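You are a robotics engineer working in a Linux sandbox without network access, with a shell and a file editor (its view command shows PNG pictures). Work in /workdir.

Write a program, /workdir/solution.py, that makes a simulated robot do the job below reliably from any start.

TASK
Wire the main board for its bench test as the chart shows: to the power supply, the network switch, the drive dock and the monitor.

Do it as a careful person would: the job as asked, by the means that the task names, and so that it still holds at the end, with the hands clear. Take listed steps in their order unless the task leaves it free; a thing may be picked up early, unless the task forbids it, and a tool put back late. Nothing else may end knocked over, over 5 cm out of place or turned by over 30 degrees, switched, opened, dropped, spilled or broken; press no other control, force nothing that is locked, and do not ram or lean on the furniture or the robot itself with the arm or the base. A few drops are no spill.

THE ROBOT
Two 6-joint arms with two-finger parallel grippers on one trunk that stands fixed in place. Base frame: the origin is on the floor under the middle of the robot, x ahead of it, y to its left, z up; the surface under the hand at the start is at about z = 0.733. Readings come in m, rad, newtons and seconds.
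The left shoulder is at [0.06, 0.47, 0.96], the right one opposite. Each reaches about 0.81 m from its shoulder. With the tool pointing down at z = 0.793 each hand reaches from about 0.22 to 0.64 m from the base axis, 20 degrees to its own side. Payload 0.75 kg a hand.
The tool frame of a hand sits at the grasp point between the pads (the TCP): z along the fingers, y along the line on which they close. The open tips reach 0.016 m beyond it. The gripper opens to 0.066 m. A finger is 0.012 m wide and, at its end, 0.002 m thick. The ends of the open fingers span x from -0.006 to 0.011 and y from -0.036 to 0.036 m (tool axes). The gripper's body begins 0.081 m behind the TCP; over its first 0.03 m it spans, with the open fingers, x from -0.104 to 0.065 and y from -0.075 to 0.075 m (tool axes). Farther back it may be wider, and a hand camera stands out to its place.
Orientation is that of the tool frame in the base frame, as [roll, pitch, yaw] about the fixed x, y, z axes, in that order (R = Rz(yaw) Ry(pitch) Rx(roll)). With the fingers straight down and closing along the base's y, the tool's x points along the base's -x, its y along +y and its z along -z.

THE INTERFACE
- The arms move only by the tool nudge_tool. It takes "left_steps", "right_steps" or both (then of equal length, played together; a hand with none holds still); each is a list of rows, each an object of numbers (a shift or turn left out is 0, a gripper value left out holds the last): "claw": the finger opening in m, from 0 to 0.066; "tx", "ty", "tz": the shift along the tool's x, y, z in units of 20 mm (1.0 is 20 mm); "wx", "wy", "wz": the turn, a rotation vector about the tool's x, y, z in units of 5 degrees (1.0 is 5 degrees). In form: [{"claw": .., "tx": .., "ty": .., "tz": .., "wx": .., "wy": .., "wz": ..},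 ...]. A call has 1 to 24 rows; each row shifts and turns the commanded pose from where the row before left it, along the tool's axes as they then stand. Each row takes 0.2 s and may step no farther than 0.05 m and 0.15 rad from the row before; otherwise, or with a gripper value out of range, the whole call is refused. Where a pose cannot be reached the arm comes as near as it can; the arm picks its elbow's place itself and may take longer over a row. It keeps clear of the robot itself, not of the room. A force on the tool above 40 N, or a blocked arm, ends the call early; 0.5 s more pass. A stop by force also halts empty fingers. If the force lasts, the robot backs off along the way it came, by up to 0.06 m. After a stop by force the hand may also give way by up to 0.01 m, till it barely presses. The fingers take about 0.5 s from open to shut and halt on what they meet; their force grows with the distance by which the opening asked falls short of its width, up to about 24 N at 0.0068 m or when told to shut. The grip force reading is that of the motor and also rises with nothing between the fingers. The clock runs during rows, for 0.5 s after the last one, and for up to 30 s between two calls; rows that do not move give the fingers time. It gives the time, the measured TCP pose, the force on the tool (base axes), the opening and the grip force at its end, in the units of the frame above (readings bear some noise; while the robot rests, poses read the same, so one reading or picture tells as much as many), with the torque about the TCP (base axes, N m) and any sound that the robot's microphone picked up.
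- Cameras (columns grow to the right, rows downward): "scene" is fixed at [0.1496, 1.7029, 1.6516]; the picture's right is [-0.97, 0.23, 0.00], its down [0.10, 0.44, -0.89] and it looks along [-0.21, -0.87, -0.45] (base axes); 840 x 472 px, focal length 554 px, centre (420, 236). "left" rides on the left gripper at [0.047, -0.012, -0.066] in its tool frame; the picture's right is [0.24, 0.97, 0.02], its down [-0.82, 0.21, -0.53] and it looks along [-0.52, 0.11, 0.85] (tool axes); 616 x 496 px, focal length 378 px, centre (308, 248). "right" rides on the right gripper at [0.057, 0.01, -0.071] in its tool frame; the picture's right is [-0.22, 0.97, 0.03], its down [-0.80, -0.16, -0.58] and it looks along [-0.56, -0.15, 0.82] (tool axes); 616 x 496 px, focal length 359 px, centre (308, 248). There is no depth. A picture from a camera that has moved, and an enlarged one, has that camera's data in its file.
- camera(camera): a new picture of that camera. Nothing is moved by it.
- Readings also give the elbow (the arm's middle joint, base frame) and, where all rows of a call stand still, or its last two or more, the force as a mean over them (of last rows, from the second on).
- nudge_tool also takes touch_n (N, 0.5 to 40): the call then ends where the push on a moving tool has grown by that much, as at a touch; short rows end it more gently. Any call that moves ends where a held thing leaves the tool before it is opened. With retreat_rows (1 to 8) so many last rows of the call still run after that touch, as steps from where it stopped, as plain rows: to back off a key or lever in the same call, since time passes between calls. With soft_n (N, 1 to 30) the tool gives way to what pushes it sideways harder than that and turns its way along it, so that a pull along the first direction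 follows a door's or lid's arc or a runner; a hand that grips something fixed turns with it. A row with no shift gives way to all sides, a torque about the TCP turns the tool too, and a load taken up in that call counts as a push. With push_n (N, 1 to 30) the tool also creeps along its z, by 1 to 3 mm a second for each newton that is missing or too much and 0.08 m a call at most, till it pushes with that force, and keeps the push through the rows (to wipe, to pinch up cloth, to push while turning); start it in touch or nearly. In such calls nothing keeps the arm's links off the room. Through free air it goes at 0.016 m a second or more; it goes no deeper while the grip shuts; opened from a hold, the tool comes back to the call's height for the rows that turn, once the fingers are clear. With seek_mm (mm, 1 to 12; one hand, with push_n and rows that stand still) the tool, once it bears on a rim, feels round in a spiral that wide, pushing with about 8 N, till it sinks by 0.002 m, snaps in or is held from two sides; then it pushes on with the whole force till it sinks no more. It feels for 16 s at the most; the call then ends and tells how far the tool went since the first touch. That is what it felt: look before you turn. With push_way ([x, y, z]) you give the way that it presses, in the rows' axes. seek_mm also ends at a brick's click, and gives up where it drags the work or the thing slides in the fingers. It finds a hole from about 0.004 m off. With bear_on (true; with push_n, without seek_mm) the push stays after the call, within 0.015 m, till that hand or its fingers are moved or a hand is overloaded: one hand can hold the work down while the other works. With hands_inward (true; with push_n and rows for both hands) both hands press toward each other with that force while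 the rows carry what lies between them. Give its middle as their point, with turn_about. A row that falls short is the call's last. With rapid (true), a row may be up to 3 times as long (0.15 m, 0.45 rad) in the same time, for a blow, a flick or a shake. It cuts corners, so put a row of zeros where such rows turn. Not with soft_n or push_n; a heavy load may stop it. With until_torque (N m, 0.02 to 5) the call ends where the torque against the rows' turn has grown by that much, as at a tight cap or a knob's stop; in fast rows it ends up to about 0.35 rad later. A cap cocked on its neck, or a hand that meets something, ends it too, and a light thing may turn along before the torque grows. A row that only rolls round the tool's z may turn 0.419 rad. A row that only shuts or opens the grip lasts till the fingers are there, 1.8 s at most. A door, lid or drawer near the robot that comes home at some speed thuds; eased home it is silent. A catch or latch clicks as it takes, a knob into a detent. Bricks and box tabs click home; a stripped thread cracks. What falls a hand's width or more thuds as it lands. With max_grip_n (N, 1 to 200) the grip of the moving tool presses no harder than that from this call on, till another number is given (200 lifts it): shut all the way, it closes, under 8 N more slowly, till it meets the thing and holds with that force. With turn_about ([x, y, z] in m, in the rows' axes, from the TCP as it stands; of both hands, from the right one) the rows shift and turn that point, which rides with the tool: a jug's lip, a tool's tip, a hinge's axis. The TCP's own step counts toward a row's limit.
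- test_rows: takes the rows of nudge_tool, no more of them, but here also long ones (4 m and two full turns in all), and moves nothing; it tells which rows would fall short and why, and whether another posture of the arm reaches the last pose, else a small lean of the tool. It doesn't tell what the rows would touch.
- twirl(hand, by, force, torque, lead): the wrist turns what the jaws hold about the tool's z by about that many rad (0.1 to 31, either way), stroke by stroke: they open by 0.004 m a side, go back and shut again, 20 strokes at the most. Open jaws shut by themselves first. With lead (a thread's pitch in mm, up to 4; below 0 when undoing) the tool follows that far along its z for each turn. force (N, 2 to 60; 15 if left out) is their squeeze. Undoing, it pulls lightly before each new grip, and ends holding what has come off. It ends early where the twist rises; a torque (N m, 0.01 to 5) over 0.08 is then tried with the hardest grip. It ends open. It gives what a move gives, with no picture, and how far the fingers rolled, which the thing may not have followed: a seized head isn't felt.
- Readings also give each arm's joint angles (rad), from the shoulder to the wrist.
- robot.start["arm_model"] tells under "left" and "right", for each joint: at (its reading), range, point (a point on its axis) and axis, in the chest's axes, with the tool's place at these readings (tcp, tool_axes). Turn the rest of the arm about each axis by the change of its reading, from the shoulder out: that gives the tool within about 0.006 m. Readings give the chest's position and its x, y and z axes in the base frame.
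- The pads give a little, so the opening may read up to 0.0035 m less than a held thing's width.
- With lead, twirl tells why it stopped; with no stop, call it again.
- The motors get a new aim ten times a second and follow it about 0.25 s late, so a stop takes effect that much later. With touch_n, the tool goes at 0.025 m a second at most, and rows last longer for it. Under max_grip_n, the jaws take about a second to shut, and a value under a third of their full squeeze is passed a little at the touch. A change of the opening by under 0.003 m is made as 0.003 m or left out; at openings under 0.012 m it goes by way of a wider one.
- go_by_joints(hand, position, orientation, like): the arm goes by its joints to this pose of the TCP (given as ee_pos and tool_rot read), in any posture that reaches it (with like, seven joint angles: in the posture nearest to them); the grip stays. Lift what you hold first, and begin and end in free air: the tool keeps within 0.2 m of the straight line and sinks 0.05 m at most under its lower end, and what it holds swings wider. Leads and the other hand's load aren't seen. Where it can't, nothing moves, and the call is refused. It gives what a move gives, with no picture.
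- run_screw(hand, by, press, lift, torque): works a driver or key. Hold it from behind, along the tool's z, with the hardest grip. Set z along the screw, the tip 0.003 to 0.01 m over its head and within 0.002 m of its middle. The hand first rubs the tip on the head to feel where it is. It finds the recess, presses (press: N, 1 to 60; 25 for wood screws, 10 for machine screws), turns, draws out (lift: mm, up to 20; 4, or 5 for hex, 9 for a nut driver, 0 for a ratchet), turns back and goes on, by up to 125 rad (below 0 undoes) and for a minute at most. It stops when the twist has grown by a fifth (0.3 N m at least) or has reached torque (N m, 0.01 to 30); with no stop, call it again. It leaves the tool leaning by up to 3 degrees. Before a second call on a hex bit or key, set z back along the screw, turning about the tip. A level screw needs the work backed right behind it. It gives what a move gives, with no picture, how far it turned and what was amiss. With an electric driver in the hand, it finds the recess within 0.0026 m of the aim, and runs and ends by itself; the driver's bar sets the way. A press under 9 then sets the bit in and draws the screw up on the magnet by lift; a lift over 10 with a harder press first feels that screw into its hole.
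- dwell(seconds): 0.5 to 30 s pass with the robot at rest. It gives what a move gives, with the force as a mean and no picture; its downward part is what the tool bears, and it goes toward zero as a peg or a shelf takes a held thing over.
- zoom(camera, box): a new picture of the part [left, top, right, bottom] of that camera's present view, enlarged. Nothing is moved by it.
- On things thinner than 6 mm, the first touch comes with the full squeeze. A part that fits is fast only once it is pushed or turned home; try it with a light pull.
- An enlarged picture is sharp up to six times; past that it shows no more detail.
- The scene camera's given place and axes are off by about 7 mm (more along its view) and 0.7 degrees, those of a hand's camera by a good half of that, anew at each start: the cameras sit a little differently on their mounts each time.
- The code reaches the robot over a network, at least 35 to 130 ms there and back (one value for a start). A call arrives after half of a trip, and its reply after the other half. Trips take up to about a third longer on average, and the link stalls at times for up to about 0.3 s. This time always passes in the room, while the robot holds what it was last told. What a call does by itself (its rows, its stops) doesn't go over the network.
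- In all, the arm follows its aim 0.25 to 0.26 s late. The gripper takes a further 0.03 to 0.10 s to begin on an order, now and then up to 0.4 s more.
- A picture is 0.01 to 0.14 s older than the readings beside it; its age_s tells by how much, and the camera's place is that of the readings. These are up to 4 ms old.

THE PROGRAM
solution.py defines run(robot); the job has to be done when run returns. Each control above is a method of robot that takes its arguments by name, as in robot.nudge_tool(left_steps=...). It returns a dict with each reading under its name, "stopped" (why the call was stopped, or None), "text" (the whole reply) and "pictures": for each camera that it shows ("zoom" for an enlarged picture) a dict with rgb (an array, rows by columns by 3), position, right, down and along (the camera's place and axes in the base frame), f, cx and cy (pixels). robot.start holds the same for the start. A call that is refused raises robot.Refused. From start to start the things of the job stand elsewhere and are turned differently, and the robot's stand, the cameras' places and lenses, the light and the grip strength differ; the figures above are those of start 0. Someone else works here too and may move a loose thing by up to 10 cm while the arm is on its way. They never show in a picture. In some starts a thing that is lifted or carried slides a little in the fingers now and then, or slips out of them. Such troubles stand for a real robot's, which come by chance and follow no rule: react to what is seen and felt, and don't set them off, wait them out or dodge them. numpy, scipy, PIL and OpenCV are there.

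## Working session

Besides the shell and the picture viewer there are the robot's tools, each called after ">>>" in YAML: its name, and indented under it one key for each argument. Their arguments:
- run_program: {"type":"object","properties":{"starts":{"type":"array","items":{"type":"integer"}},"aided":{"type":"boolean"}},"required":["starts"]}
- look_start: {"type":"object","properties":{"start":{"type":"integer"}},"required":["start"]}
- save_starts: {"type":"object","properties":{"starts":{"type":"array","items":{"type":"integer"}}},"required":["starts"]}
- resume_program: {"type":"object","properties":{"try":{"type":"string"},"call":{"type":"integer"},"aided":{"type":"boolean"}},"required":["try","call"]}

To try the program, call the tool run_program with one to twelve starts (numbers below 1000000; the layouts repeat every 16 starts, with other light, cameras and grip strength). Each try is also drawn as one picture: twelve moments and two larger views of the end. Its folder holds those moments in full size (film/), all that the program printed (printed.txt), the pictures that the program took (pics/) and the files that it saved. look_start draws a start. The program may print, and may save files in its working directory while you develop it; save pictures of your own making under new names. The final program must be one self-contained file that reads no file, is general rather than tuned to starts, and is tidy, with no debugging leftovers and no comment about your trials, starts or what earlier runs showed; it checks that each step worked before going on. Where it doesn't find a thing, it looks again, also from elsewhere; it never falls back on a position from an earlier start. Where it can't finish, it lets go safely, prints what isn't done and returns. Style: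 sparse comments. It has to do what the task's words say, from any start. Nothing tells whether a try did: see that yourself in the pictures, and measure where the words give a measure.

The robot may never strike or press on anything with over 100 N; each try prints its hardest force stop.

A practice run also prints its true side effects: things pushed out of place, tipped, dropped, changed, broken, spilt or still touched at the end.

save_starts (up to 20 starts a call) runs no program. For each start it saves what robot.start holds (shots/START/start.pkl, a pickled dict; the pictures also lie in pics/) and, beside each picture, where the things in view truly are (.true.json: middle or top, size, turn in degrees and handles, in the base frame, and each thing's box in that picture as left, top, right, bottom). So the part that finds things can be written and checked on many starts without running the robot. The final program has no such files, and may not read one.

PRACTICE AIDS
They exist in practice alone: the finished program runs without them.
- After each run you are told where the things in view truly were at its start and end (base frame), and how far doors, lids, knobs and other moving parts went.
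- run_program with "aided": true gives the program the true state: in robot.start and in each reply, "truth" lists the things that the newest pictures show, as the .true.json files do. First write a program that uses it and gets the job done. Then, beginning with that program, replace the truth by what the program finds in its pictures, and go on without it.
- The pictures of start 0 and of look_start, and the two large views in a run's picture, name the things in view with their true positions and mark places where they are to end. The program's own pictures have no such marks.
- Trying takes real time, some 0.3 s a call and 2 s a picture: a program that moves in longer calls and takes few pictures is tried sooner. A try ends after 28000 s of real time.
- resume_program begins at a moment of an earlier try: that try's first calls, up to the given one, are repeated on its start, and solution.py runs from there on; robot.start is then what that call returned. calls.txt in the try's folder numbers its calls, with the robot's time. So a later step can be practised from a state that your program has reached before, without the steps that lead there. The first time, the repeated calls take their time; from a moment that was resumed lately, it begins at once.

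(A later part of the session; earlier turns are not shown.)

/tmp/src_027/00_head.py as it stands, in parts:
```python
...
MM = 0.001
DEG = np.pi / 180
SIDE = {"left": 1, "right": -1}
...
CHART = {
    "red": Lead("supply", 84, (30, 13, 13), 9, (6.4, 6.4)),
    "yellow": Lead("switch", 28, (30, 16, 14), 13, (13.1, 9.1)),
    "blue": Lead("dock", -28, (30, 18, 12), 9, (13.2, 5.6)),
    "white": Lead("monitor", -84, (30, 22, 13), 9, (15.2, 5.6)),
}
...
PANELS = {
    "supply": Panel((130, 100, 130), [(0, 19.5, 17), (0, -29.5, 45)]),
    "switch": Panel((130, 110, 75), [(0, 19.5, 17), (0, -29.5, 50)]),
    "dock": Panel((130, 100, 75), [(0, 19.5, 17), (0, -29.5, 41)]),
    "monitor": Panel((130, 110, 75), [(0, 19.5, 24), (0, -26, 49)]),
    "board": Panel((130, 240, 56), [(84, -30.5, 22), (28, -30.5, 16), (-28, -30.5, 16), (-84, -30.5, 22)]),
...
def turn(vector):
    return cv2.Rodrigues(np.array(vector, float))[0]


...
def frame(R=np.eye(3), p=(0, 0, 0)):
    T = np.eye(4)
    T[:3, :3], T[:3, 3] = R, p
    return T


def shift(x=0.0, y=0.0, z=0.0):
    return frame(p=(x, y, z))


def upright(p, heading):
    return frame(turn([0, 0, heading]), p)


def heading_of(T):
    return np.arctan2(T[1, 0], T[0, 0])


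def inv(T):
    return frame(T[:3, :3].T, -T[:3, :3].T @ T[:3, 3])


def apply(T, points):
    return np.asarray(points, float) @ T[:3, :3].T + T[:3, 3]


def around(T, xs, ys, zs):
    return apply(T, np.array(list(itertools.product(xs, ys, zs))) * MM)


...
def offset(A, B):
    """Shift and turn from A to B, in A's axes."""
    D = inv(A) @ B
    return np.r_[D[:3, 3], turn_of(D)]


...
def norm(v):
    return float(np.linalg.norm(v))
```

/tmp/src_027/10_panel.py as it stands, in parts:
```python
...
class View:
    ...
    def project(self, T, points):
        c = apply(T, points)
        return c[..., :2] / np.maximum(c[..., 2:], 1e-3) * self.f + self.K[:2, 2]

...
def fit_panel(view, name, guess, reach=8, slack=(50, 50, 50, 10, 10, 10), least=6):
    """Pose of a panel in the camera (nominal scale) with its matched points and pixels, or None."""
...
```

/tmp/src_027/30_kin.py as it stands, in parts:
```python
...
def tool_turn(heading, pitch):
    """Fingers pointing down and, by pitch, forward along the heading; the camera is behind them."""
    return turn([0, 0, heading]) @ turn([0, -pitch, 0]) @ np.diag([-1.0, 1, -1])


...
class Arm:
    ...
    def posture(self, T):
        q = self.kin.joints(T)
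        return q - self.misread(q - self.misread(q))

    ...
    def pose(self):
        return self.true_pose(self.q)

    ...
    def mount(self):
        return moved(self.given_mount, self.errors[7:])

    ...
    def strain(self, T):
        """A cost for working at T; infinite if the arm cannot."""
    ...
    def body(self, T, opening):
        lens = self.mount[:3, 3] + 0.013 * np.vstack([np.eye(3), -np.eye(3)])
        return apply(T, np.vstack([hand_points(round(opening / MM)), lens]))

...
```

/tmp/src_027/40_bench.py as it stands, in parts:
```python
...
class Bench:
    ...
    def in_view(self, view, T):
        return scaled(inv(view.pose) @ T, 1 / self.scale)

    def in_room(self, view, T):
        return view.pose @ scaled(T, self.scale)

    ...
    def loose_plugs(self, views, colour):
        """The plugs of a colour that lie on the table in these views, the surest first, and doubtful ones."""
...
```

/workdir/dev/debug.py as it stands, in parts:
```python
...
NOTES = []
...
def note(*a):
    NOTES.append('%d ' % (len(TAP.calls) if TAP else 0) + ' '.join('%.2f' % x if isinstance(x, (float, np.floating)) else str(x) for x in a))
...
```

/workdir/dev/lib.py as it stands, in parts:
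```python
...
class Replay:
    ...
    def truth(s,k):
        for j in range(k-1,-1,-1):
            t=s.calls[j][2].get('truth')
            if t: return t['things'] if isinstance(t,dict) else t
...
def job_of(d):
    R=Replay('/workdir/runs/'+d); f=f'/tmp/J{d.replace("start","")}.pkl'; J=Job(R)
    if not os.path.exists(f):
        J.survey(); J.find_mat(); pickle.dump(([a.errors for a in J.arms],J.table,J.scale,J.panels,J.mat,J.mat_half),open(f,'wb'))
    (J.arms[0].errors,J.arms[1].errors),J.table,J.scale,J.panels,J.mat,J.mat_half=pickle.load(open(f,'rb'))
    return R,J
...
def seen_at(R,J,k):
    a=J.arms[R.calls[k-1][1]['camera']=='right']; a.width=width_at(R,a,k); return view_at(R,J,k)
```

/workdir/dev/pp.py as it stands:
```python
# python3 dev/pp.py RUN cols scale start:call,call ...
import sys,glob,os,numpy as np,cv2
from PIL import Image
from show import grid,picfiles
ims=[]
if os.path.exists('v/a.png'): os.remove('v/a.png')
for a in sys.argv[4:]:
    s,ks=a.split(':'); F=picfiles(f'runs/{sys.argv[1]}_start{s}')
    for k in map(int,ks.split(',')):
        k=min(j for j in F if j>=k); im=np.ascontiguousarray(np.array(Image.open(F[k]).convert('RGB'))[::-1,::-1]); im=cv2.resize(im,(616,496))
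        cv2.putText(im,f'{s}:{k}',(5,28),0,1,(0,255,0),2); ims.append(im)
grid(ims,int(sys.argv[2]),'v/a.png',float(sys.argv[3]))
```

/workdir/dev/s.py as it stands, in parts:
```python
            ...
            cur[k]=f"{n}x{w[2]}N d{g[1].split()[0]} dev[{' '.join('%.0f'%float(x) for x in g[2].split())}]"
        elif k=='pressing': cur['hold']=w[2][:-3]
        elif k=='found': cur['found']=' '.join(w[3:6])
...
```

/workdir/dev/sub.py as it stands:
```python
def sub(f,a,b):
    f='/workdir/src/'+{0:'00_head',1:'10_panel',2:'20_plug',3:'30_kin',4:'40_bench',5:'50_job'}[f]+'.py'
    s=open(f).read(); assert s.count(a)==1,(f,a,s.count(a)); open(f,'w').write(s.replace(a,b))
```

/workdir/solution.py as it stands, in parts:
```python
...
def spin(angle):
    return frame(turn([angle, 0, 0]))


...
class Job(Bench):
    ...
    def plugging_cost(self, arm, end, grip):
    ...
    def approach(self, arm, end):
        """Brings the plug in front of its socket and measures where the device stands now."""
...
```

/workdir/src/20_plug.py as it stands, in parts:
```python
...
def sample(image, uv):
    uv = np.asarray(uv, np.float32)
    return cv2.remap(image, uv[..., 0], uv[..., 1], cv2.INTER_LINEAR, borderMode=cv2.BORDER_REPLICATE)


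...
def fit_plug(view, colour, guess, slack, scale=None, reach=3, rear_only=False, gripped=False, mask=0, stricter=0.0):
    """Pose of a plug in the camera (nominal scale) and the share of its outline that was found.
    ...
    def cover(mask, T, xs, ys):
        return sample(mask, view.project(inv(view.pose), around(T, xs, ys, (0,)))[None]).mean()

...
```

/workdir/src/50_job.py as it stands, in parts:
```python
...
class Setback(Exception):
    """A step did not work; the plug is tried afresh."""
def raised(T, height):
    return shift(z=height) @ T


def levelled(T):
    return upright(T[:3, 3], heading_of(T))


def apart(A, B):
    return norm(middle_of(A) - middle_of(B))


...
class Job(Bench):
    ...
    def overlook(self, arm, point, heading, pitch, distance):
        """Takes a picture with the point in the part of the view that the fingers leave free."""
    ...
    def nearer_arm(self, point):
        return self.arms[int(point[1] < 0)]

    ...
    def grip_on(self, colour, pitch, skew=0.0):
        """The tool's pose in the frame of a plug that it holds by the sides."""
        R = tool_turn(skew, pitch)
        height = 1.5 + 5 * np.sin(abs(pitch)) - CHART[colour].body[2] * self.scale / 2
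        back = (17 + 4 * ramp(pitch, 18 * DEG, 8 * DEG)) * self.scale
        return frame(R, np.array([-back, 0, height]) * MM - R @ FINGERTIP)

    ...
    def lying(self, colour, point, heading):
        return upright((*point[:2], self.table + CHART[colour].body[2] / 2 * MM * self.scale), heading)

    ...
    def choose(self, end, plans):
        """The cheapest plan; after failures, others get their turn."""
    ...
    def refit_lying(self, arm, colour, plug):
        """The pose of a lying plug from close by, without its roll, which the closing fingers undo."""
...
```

View /workdir/v/a.png

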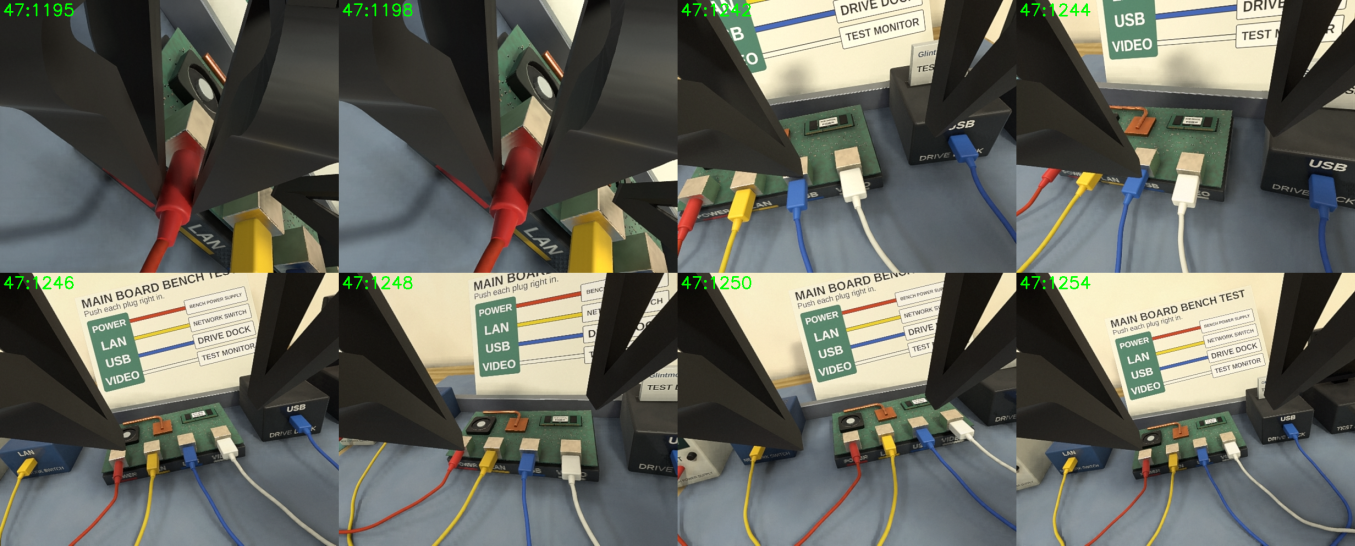

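```bash
cd /workdir/dev && cat > t.py <<'E'
from sub import sub
sub(2,'''def ring(x, radius, n=36):''','''def reversed_plug(plug):
    return plug @ upright((-30 * MM, 0, 0), np.pi)


def ring(x, radius, n=36):''')
sub(2,'''        T, quality = fit_plug(view, colour, T, (5, 5, 0.5, 1.5, 1, 8), mask=mask)
''','''        T, quality = best_of(fit_plug(view, colour, guess, (5, 5, 0.5, 1.5, 1, 8), mask=mask)
                             for guess in (T, reversed_plug(T)))
''')
sub(2,'''def colour_masks(view, mat):''','''def best_of(fits):
    return max(fits, key=lambda fit: fit[1])


def colour_masks(view, mat):''')
sub(5,'''max((T, quality), fit(stricter=0.5), key=lambda result: result[1])''','''best_of([(T, quality), fit(stricter=0.5)])''')
sub(5,'''        T, quality = max(fits, key=lambda fit: fit[1])
        found = self.in_room(view, T)
''','''        T, quality = best_of(fits)
        if quality < 0.93:
            other, better = fit_plug(view, colour, reversed_plug(T), slack, s, mask=mask)
            note("  reversed", quality, better)  #D
            if better > quality + 0.06:
                T, quality = other, better
        found = self.in_room(view, T)
''')
sub(5,'''            T, quality = max((fit_plug(view, end.colour, guess, slack, rear_only=rear_only) for guess in guesses),
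                             key=lambda fit: fit[1])
''','''            T, quality = best_of(fit_plug(view, end.colour, guess, slack, rear_only=rear_only) for guess in guesses)
''')
sub(5,'''            before, plug = plug, self.refit_lying(arm, end.colour, plug)
            if apart(before, plug) < 0.003:
''','''            before, plug = plug, self.refit_lying(arm, end.colour, plug)
            if before[:3, 0] @ plug[:3, 0] < 0.5:
                raise Setback("the plug does not lie as it seemed to")
            if apart(before, plug) < 0.003:
''')
sub(5,'''            if apart(before, plug) < 0.012 and norm(offset(before, plug)[3:]) < 10 * DEG:
                break
''','''            if apart(before, plug) < 0.012 and norm(offset(before, plug)[3:]) < limit * DEG:
                break
        else:
            raise Setback("the plug does not lie as it seemed to")
''')
sub(5,'''        for _ in range(3):
            grasp, place = self.choose(end, planner(end, plug))
''','''        for limit in (10, 10, 25):
            grasp, place = self.choose(end, planner(end, plug))
''')
sub(5,'''        last = levelled(self.panels[name])
        fits = [fit_panel(view, name, self.in_view(view, frame(p=d) @ last), 4, (3, 3, 0.3, 0.3, 0.3, turning), 2)
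                for d in [(0, 0, 0), (*along[:2], 0)][:1 + (norm(along) > 0.0015)]]
        fit = max(filter(None, fits), key=lambda fit: len(fit[1]), default=None)
''','''        def fit_at(share, reach, least):
            guess = self.in_view(view, shift(*share * along) @ levelled(self.panels[name]))
            return fit_panel(view, name, guess, reach, (3, 3, 0.3, 0.3, 0.3, turning), least)

        fits = [fit_at(share, 4, 2) for share in range(1 + (norm(along) > 0.0015))]
        fit = max(filter(None, fits), key=lambda fit: len(fit[1]), default=None) or fit_at(0.5, 10, 4)
''')
sub(5,'''            if not self.pressing and depth > -0.005:
''','''            if depth > (0 if self.pressing else -0.005):
''')
sub(5,'''        for side, swing, distance in ((0, 0, 0.3), (0, -0.5, 0.28), (0.09, 0, 0.3), (-0.09, 0, 0.3), (0, 0, 0.38)):
            heading = np.clip(heading_of(last) + SIDE[arm.hand] * swing, -0.7, 0.7)
            view = self.overlook(arm, apply(last, (0, side, 0)), heading, 25 * DEG, distance)
''','''        for side, swing, pitch, distance in ((0, 0, 25, 0.3), (0, -0.45, 42, 0.23), (0.09, 0, 25, 0.3),
                                             (-0.09, 0, 25, 0.3), (0, -0.7, 25, 0.24), (0, 0, 25, 0.38)):
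            heading = np.clip(heading_of(last) + SIDE[arm.hand] * swing, -0.7, 0.7)
            view = self.overlook(arm, apply(last, (0, side, 0)), heading, pitch * DEG, distance)
''')
sub(5,'''force + more > 22:''','''force + more > 20:''')
E
python3 t.py; cat > t2.py <<'E'
exec(open('lib.py').read())
for d,ks in (('027_start34',(874,974,989)),('027_start36',(979,678))):
    R,J=job_of(d)
    for k in ks:
        v=seen_at(R,J,k); J.loose_plugs([v],'white'); print(d,k,NOTES[-1][:150],[(np.round(np.array(t['centre'])*1e3)[:2],t['yaw']+90) for t in R.truth(k) if t['name']=='white plug'])
for d in ('027_start47','027_start36','027_start32','027_start44'):
  R,J=job_of(d)
  for name in PANELS:
   for arm in J.arms:
    last=J.panels[name]
    if name!='board' and arm is not J.nearer_arm(last[:3,3]): continue
    o=[]
    for side, swing, pitch, distance in ((0, 0, 25, 0.3), (0, -0.45, 42, 0.23),(0, -0.7, 25, 0.24),(0, 0, 25, 0.38)):
        heading = np.clip(heading_of(last) + SIDE[arm.hand] * swing, -0.7, 0.7)
        Rr=tool_turn(heading,pitch*DEG); ray=arm.mount[:3,:3]@[0,-.25,.97]; T=frame(Rr,last[:3,3]-Rr@(arm.mount[:3,3]+distance*ray))
        o.append('%.1f %s'%(arm.strain(T),arm.posture(T)[2:5].round(1)))
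    print(d[-2:],name,arm.hand[0],' | '.join(o))
E
python3 t2.py
```

```text
027_start34 874 0 white [('0.49', '(348 -231 743.7 h38.7)'), ('0.01', '(364 -330 744.7 h-168.8)')] [(array([ 334., -239.]), 39.0), (array([ 381., -326.]), 51.0)]
027_start34 974 0 white [('0.46', '(438 -127 744.9 h-149.7)')] [(array([ 309., -205.]), 154.0), (array([ 446., -121.]), 206.0)]
027_start34 989 0 white [('0.16', '(297 -199 744.6 h152.6)'), ('0.11', '(436 -129 747.2 h-160.3)')] [(array([ 309., -205.]), 154.0), (array([ 446., -121.]), 206.0)]
027_start36 979 0 white [('0.40', '(466 -249 751.4 h38.0)')] [(array([ 456., -254.]), 39.0), (array([ 528., -432.]), 0.0)]
027_start36 678 0 white [('0.55', '(484 -315 751.7 h33.7)'), ('0.34', '(470 -241 751.4 h25.1)'), ('0.01', '(535 -522 752.1 h133.3)')] [(array([ 458., -244.]), 25.0), (array([ 474., -319.]), 34.0)]
47 supply l 0.0 [ 2.3 -0.5  0.9] | inf [ 2.8 -2.6  0.2] | 0.0 [2.4 0.3 0.5] | 0.0 [ 2.2 -0.5  1.1]
47 switch l 0.0 [ 2.  -0.5  0.9] | 1.9 [ 2.5 -2.   0.2] | 0.0 [2.2 0.1 0.5] | 0.0 [ 1.9 -0.5  1.1]
47 dock r 0.0 [ 1.7 -0.4  1. ] | 4.3 [ 2.2 -1.4  0.1] | 0.0 [1.8 0.1 0.7] | 0.0 [ 1.7 -0.4  1.1]
47 monitor r 0.0 [ 2.  -0.2  0.7] | 0.0 [2.2 1.3 0.4] | 0.0 [1.8 0.4 0.8] | 0.0 [ 2.1 -0.2  0.9]
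47 board l inf [ 0.2 -0.5  1.8] | 0.0 [ 1.4 -0.9  0.9] | 0.0 [ 1.3 -0.4  0.9] | inf [ 0.2 -0.5  1.9]
47 board r 0.0 [ 1.3 -0.3  1. ] | 1.4 [ 1.8 -0.5  0.2] | 0.0 [ 1.3 -0.1  0.9] | 0.0 [ 1.5 -0.3  1.1]
36 supply l 0.0 [ 1.2 -0.4  1.5] | 0.0 [ 1.7 -0.8  1.1] | 0.0 [ 1.8 -0.5  0.9] | 0.1 [ 0.9 -0.4  1.7]
36 switch l 0.0 [ 1.4 -0.4  1.2] | 0.0 [ 2.  -1.2  0.4] | 0.0 [ 1.8 -0.   0.7] | 0.0 [ 1.4 -0.4  1.3]
36 dock r 0.0 [ 2.1 -0.4  0.8] | inf [2.5 2.5 0.1] | 0.0 [2.1 0.3 0.6] | 0.0 [ 2.2 -0.4  1. ]
36 monitor r 0.0 [ 2.4 -0.1  0.6] | 0.0 [2.5 1.4 0.5] | 0.0 [2.1 0.5 0.8] | 0.0 [ 2.4 -0.1  0.9]
36 board l inf [ 0.2 -0.4  1.7] | 0.0 [ 1.1 -0.7  0.7] | 1.3 [ 0.7 -0.1  1.1] | inf [ 0.2 -0.4  1.8]
36 board r 0.0 [ 1.5 -0.4  1. ] | 2.0 [ 2.1 -1.3  0.2] | 0.0 [1.7 0.  0.6] | 0.0 [ 1.6 -0.4  1.2]
32 supply l 0.0 [ 2.1 -0.3  0.7] | 1.3 [2.4 1.9 0.3] | 0.0 [2.1 0.4 0.6] | 0.0 [ 2.1 -0.3  1. ]
32 switch l 0.0 [ 1.3 -0.3  1.1] | 1.2 [ 1.9 -1.   0.3] | 0.0 [1.6 0.1 0.7] | 0.0 [ 1.3 -0.3  1.2]
32 dock r 0.0 [ 2.  -0.3  0.9] | 3.0 [2.4 2.2 0.2] | 0.0 [2.1 0.3 0.7] | 0.0 [ 2.  -0.3  1.1]
32 monitor r 0.0 [ 2.2 -0.3  0.8] | 0.5 [2.5 1.8 0.4] | 0.0 [2.1 0.5 0.7] | 0.0 [ 2.2 -0.3  1. ]
32 board l inf [ 0.2 -0.3  1.7] | 0.0 [ 1.2 -0.7  0.7] | 0.7 [ 0.8 -0.1  1.1] | inf [ 0.2 -0.4  1.8]
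32 board r 0.0 [ 1.3 -0.4  1.2] | 0.0 [ 2.  -1.1  0.4] | 0.0 [ 1.6 -0.   0.7] | 0.0 [ 1.2 -0.4  1.4]
44 supply l 0.0 [ 2.  -0.4  1. ] | 0.5 [ 2.6 -1.4  0.3] | 0.0 [2.3 0.1 0.5] | 0.0 [ 1.9 -0.3  1.2]
44 switch l 0.0 [ 1.7 -0.3  0.9] | 3.7 [ 2.2 -1.3  0.1] | 0.0 [1.9 0.2 0.5] | 0.0 [ 1.7 -0.3  1.1]
44 dock r 0.0 [ 2.1 -0.2  0.7] | 0.1 [2.3 1.4 0.4] | 0.0 [2.  0.3 0.7] | 0.0 [ 2.1 -0.2  1. ]
44 monitor r 0.0 [ 2.2 -0.1  0.7] | 0.0 [2.3 1.3 0.5] | 0.0 [1.9 0.5 0.8] | 0.0 [ 2.2 -0.1  0.9]
44 board l inf [ 0.2 -0.3  1.6] | 0.0 [ 1.5 -0.7  0.5] | 0.0 [ 1.2 -0.   0.9] | inf [ 0.2 -0.3  1.7]
44 board r 0.0 [ 1.4 -0.4  1.2] | 0.0 [ 2.  -1.1  0.4] | 0.0 [ 1.7 -0.   0.7] | 0.0 [ 1.3 -0.4  1.4]
```

```bash
cd /workdir/dev && python3 - <<'E'
from sub import sub
sub(5,'(0, -0.45, 42, 0.23)','(0, 0, 42, 0.21)')
E
cd ..; rm -f v/a.png; python3 dev/pp.py 027 4 0.55 34:874,878,880,886
```

```text
(no output)
```

View /workdir/v/a.png

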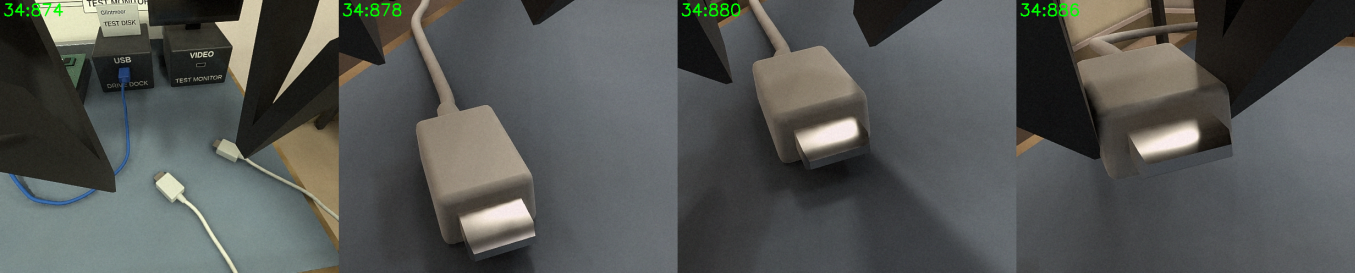

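```bash
cd /workdir/dev && cat > t2.py <<'E'
exec(open('lib.py').read())
import re
n=0;F=[]
for d in sorted(glob.glob('../runs/027_*'))[int(sys.argv[1])::2]:
    d=d.split('/')[-1]; R,J=job_of(d); first=False
    for l in open(f'../runs/{d}/notes.txt'):
        w=l.split()
        if len(w)<3: continue
        if w[1]=='=====': col=w[-1]
        if w[1]=='plan': pitch=float(w[6]); op=float(w[8]); first=True
        if w[1]=='lying' and first:
            first=False
            if op-CHART[col].body[1]*J.scale>11.5 and int(w[0])!=984: continue
            k=int(w[0]); v=seen_at(R,J,k); v.arm.look=lambda *a:v
            best=None
            for sk in ((15,-15) if k==984 else (0,)):
                plug=levelled(raised(v.arm.pose@inv(J.grip_on(col,pitch*DEG,sk*DEG)),-.04)); plug=J.lying(col,plug[:3,3],heading_of(plug))
                for g in (plug,reversed_plug(plug)):
                    del NOTES[:]
                    try: T=J.refit_lying(v.arm,col,g); same=T[:3,0]@plug[:3,0]>0
                    except Setback: same=None
                    n+=1
                    if same is not True and same is not np.True_: print(d[-2:],k,col,'prior' if g is plug else 'rev',same,[x[2:22] for x in NOTES])
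print(n)
E
(python3 t2.py 0 > /tmp/a0 & python3 t2.py 1 > /tmp/a1; wait); cat /tmp/a0 /tmp/a1
```

```text
32 132 white rev False ['  lying 0.93 [-0.4 -']
32 818 red rev False ['  reversed 0.92 0.98', '  lying 0.92 [-1.2  ']
34 42 yellow rev False ['  reversed 0.78 0.63', '  lying 0.78 [-0.8  ']
34 163 yellow rev False ['  reversed 0.73 0.74', '  lying 0.73 [-0.9 -']
34 262 blue rev False ['  reversed 0.72 0.77', '  lying 0.72 [-1.7 -']
34 878 white prior False ['  reversed 0.83 0.92', '  lying 0.92 [-28.9 ']
34 878 white rev False ['  reversed 0.92 0.83', '  lying 0.92 [-1.1 -']
34 979 white prior None ['  reversed 0.26 0.41', '  lying 0.41 [-17.3 ']
34 979 white rev None ['  reversed 0.32 0.31', '  lying 0.32 [-1.2  ']
36 239 yellow rev False ['  reversed 0.89 0.89', '  lying 0.89 [ 0.   ']
36 682 white rev False ['  lying 0.93 [-0.4 -']
36 984 white rev False ['  reversed 0.82 0.84', '  lying 0.82 [-1.1  ']
36 984 white prior False ['  reversed 0.60 0.71', '  lying 0.71 [-22.5 ']
36 984 white rev False ['  reversed 0.83 0.84', '  lying 0.83 [ -2.4 ']
36 1089 white rev False ['  reversed 0.72 0.66', '  lying 0.72 [ -7.8 ']
42 42 yellow rev False ['  lying 0.93 [-0.1  ']
42 218 yellow rev False ['  reversed 0.68 0.64', '  lying 0.68 [ 0.2  ']
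44 42 yellow rev False ['  reversed 0.59 0.62', '  lying 0.59 [-4.4  ']
46 44 yellow rev False ['  lying 0.93 [-1.7 -']
46 751 red rev False ['  reversed 0.86 0.88', '  lying 0.86 [-2.9  ']
170
33 44 yellow rev False ['  reversed 0.78 0.74', '  lying 0.78 [ 0.9 -']
33 1035 white rev False ['  reversed 0.75 0.73', '  lying 0.75 [-4.6  ']
33 1160 white rev False ['  lying 1.00 [-0.3 -']
35 76 yellow rev False ['  reversed 0.80 0.64', '  lying 0.80 [-1.8 -']
35 268 blue rev False ['  reversed 0.65 0.66', '  lying 0.65 [-5.4  ']
35 526 red rev False ['  reversed 0.61 0.66', '  lying 0.61 [-2.2  ']
35 567 red rev False ['  reversed 0.69 0.73', '  lying 0.69 [-3.5 -']
35 851 red rev False ['  reversed 0.80 0.85', '  lying 0.80 [-4.2 -']
35 1032 red rev False ['  reversed 0.66 0.70', '  lying 0.66 [ 0.3  ']
35 1387 red rev False ['  reversed 0.67 0.72', '  lying 0.67 [-1.8  ']
35 1509 red rev False ['  reversed 0.74 0.78', '  lying 0.74 [-2.1  ']
41 695 white rev False ['  lying 0.96 [-1.2  ']
41 799 white rev False ['  lying 0.94 [-1.2  ']
43 444 blue rev False ['  reversed 0.87 0.89', '  lying 0.87 [-0.7  ']
43 652 white rev False ['  lying 0.96 [-0.1  ']
43 875 yellow prior False ['  reversed 0.49 0.65', '  lying 0.65 [-26.6 ']
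43 875 yellow rev False ['  reversed 0.66 0.48', '  lying 0.66 [-3.1 -']
43 890 yellow rev False ['  reversed 0.67 0.58', '  lying 0.67 [-3.9 -']
47 917 red rev False ['  reversed 0.91 0.93', '  lying 0.91 [ 2.3  ']
144
```

```bash
cd /workdir/dev && cat > t.py <<'E'
from sub import sub
sub(2,'''def reversed_plug(plug):
    return plug @ upright((-30 * MM, 0, 0), np.pi)


''','')
sub(2,'''        T, quality = best_of(fit_plug(view, colour, guess, (5, 5, 0.5, 1.5, 1, 8), mask=mask)
                             for guess in (T, reversed_plug(T)))
''','''        fit = functools.partial(fit_plug, view, colour, slack=(5, 5, 0.5, 1.5, 1, 8), mask=mask)
        T, quality = fit(T)
        if (other := turned_round(view, mask, T)) is not None:
            T, quality = fit(other)
''')
sub(2,'''def foot_of(colour''','''def lead_behind(view, mask, T):
    """How plainly, up to 1, a lead leaves the rear of a plug."""
    strip = np.array([[(x, y, 0) for x in range(-14, -1, 2)] for y in (0, -6, 6)]) * MM
    covers = [sample(mask, view.project(T @ frame(turn([0, -droop * DEG, bend * DEG]), (-0.04, 0, 0)), strip))
              for bend in range(-30, 31, 10) for droop in (-5, 5, 15)]
    return max((cover[0] - cover[1:].min(axis=0)).mean() for cover in covers)


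def turned_round(view, mask, T):
    """The pose of a plug end for end, if its lead shows that it lies that way; else None."""
    other = T @ upright((-30 * MM, 0, 0), np.pi)
    note("  lead", lead_behind(view, mask, T), lead_behind(view, mask, other)) if lead_behind(view, mask, other) > lead_behind(view, mask, T) - 0.25 else None  #D
    return other if lead_behind(view, mask, other) > lead_behind(view, mask, T) + 0.25 else None


def foot_of(colour''')
sub(5,'''        if quality < 0.93:
            other, better = fit_plug(view, colour, reversed_plug(T), slack, s, mask=mask)
            note("  reversed", quality, better)  #D
            if better > quality + 0.06:
                T, quality = other, better
''','''        if (other := turned_round(view, mask, T)) is not None:
            T, quality = fit_plug(view, colour, other, slack, s, mask=mask)
''')
sub(5,'around(plug, (-50, 20), (-22, 22), (0,))','around(plug, (-52, 22), (-22, 22), (0,))')
E
python3 t.py; (python3 t2.py 0 > /tmp/a0 & python3 t2.py 1 > /tmp/a1; wait); cat /tmp/a0 /tmp/a1
```

```text
Traceback (most recent call last):
  File "/workdir/dev/t2.py", line 18, in <module>
    for g in (plug,reversed_plug(plug)):
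                   ^^^^^^^^^^^^^
NameError: name 'reversed_plug' is not defined
Traceback (most recent call last):
  File "/workdir/dev/t2.py", line 18, in <module>
    for g in (plug,reversed_plug(plug)):
                   ^^^^^^^^^^^^^
NameError: name 'reversed_plug' is not defined
```

```bash
cd /workdir/dev && sed -i 's/reversed_plug(plug)/plug@upright((-.03,0,0),np.pi)/' t2.py; (python3 t2.py 0 > /tmp/a0 & python3 t2.py 1 > /tmp/a1; wait); cat /tmp/a0 /tmp/a1
```

```text
34 878 white prior False ['  lead 0.00 1.00', '  lying 0.92 [-28.9 ']
34 878 white rev False ['  lying 0.92 [-1.1 -']
34 979 white prior None ['  lead 0.00 0.00', '  lying 0.26 [  6.5 ']
34 979 white rev None ['  lead 0.00 0.00', '  lying 0.32 [-1.2  ']
36 984 white prior False ['  lead 0.00 1.00', '  lying 0.82 [ -28.9']
36 984 white rev False ['  lying 0.82 [-1.1  ']
36 984 white prior False ['  lead 0.42 1.00', '  lying 0.71 [-22.5 ']
36 984 white rev False ['  lying 0.83 [ -2.4 ']
170
33 178 blue rev False ['  lead 0.00 0.18', '  lying 0.69 [-1.5  ']
144
```

```bash
cd /workdir/dev && python3 - <<'E'
from sub import sub
sub(5,'''        return min((self.plugging_cost(arm, end, spin(angle) @ grip) + 5 * abs(angle), angle) for angle in angles)
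''','''        costs = [self.plugging_cost(arm, end, spin(angle) @ grip) + 5 * abs(angle) for angle in angles]
        return min(costs), angles[np.argmin(costs)]
''')
sub(5,'''            self.approach(arm, end)
''','''            note("  spin", np.arctan2(self.held[1, 2], self.held[1, 1]) / DEG)  #D
            self.approach(arm, end)
''')
E
sed -i "s/        elif k=='pressing'/        elif k=='spin' and abs(float(w[2]))>5: cur['spin']=w[2][:-3]\n        elif k=='pressing'/" s.py; cd ..; cat dev/build.sh; dev/build.sh; python3 -c "import ast;ast.parse(open('solution.py').read())"; tail -3 solution.py
```

```text
#!/bin/bash
# build.sh [experiment]  -> debug build ; build.sh final
cd /workdir
if [ "$1" = final ]; then cat src/*.py | grep -v '#D$' > solution.py
else cat src/*.py $1 dev/debug.py > solution.py; fi
python3 -m py_compile solution.py && wc -l solution.py
2024 solution.py
        if type(robot).__name__ != 'Replay':
            pickle.dump((robot.start, TAP.calls, TRACE), open('log.pkl', 'wb'))
            open('notes.txt', 'w').write('\n'.join(NOTES) + '\n')
```

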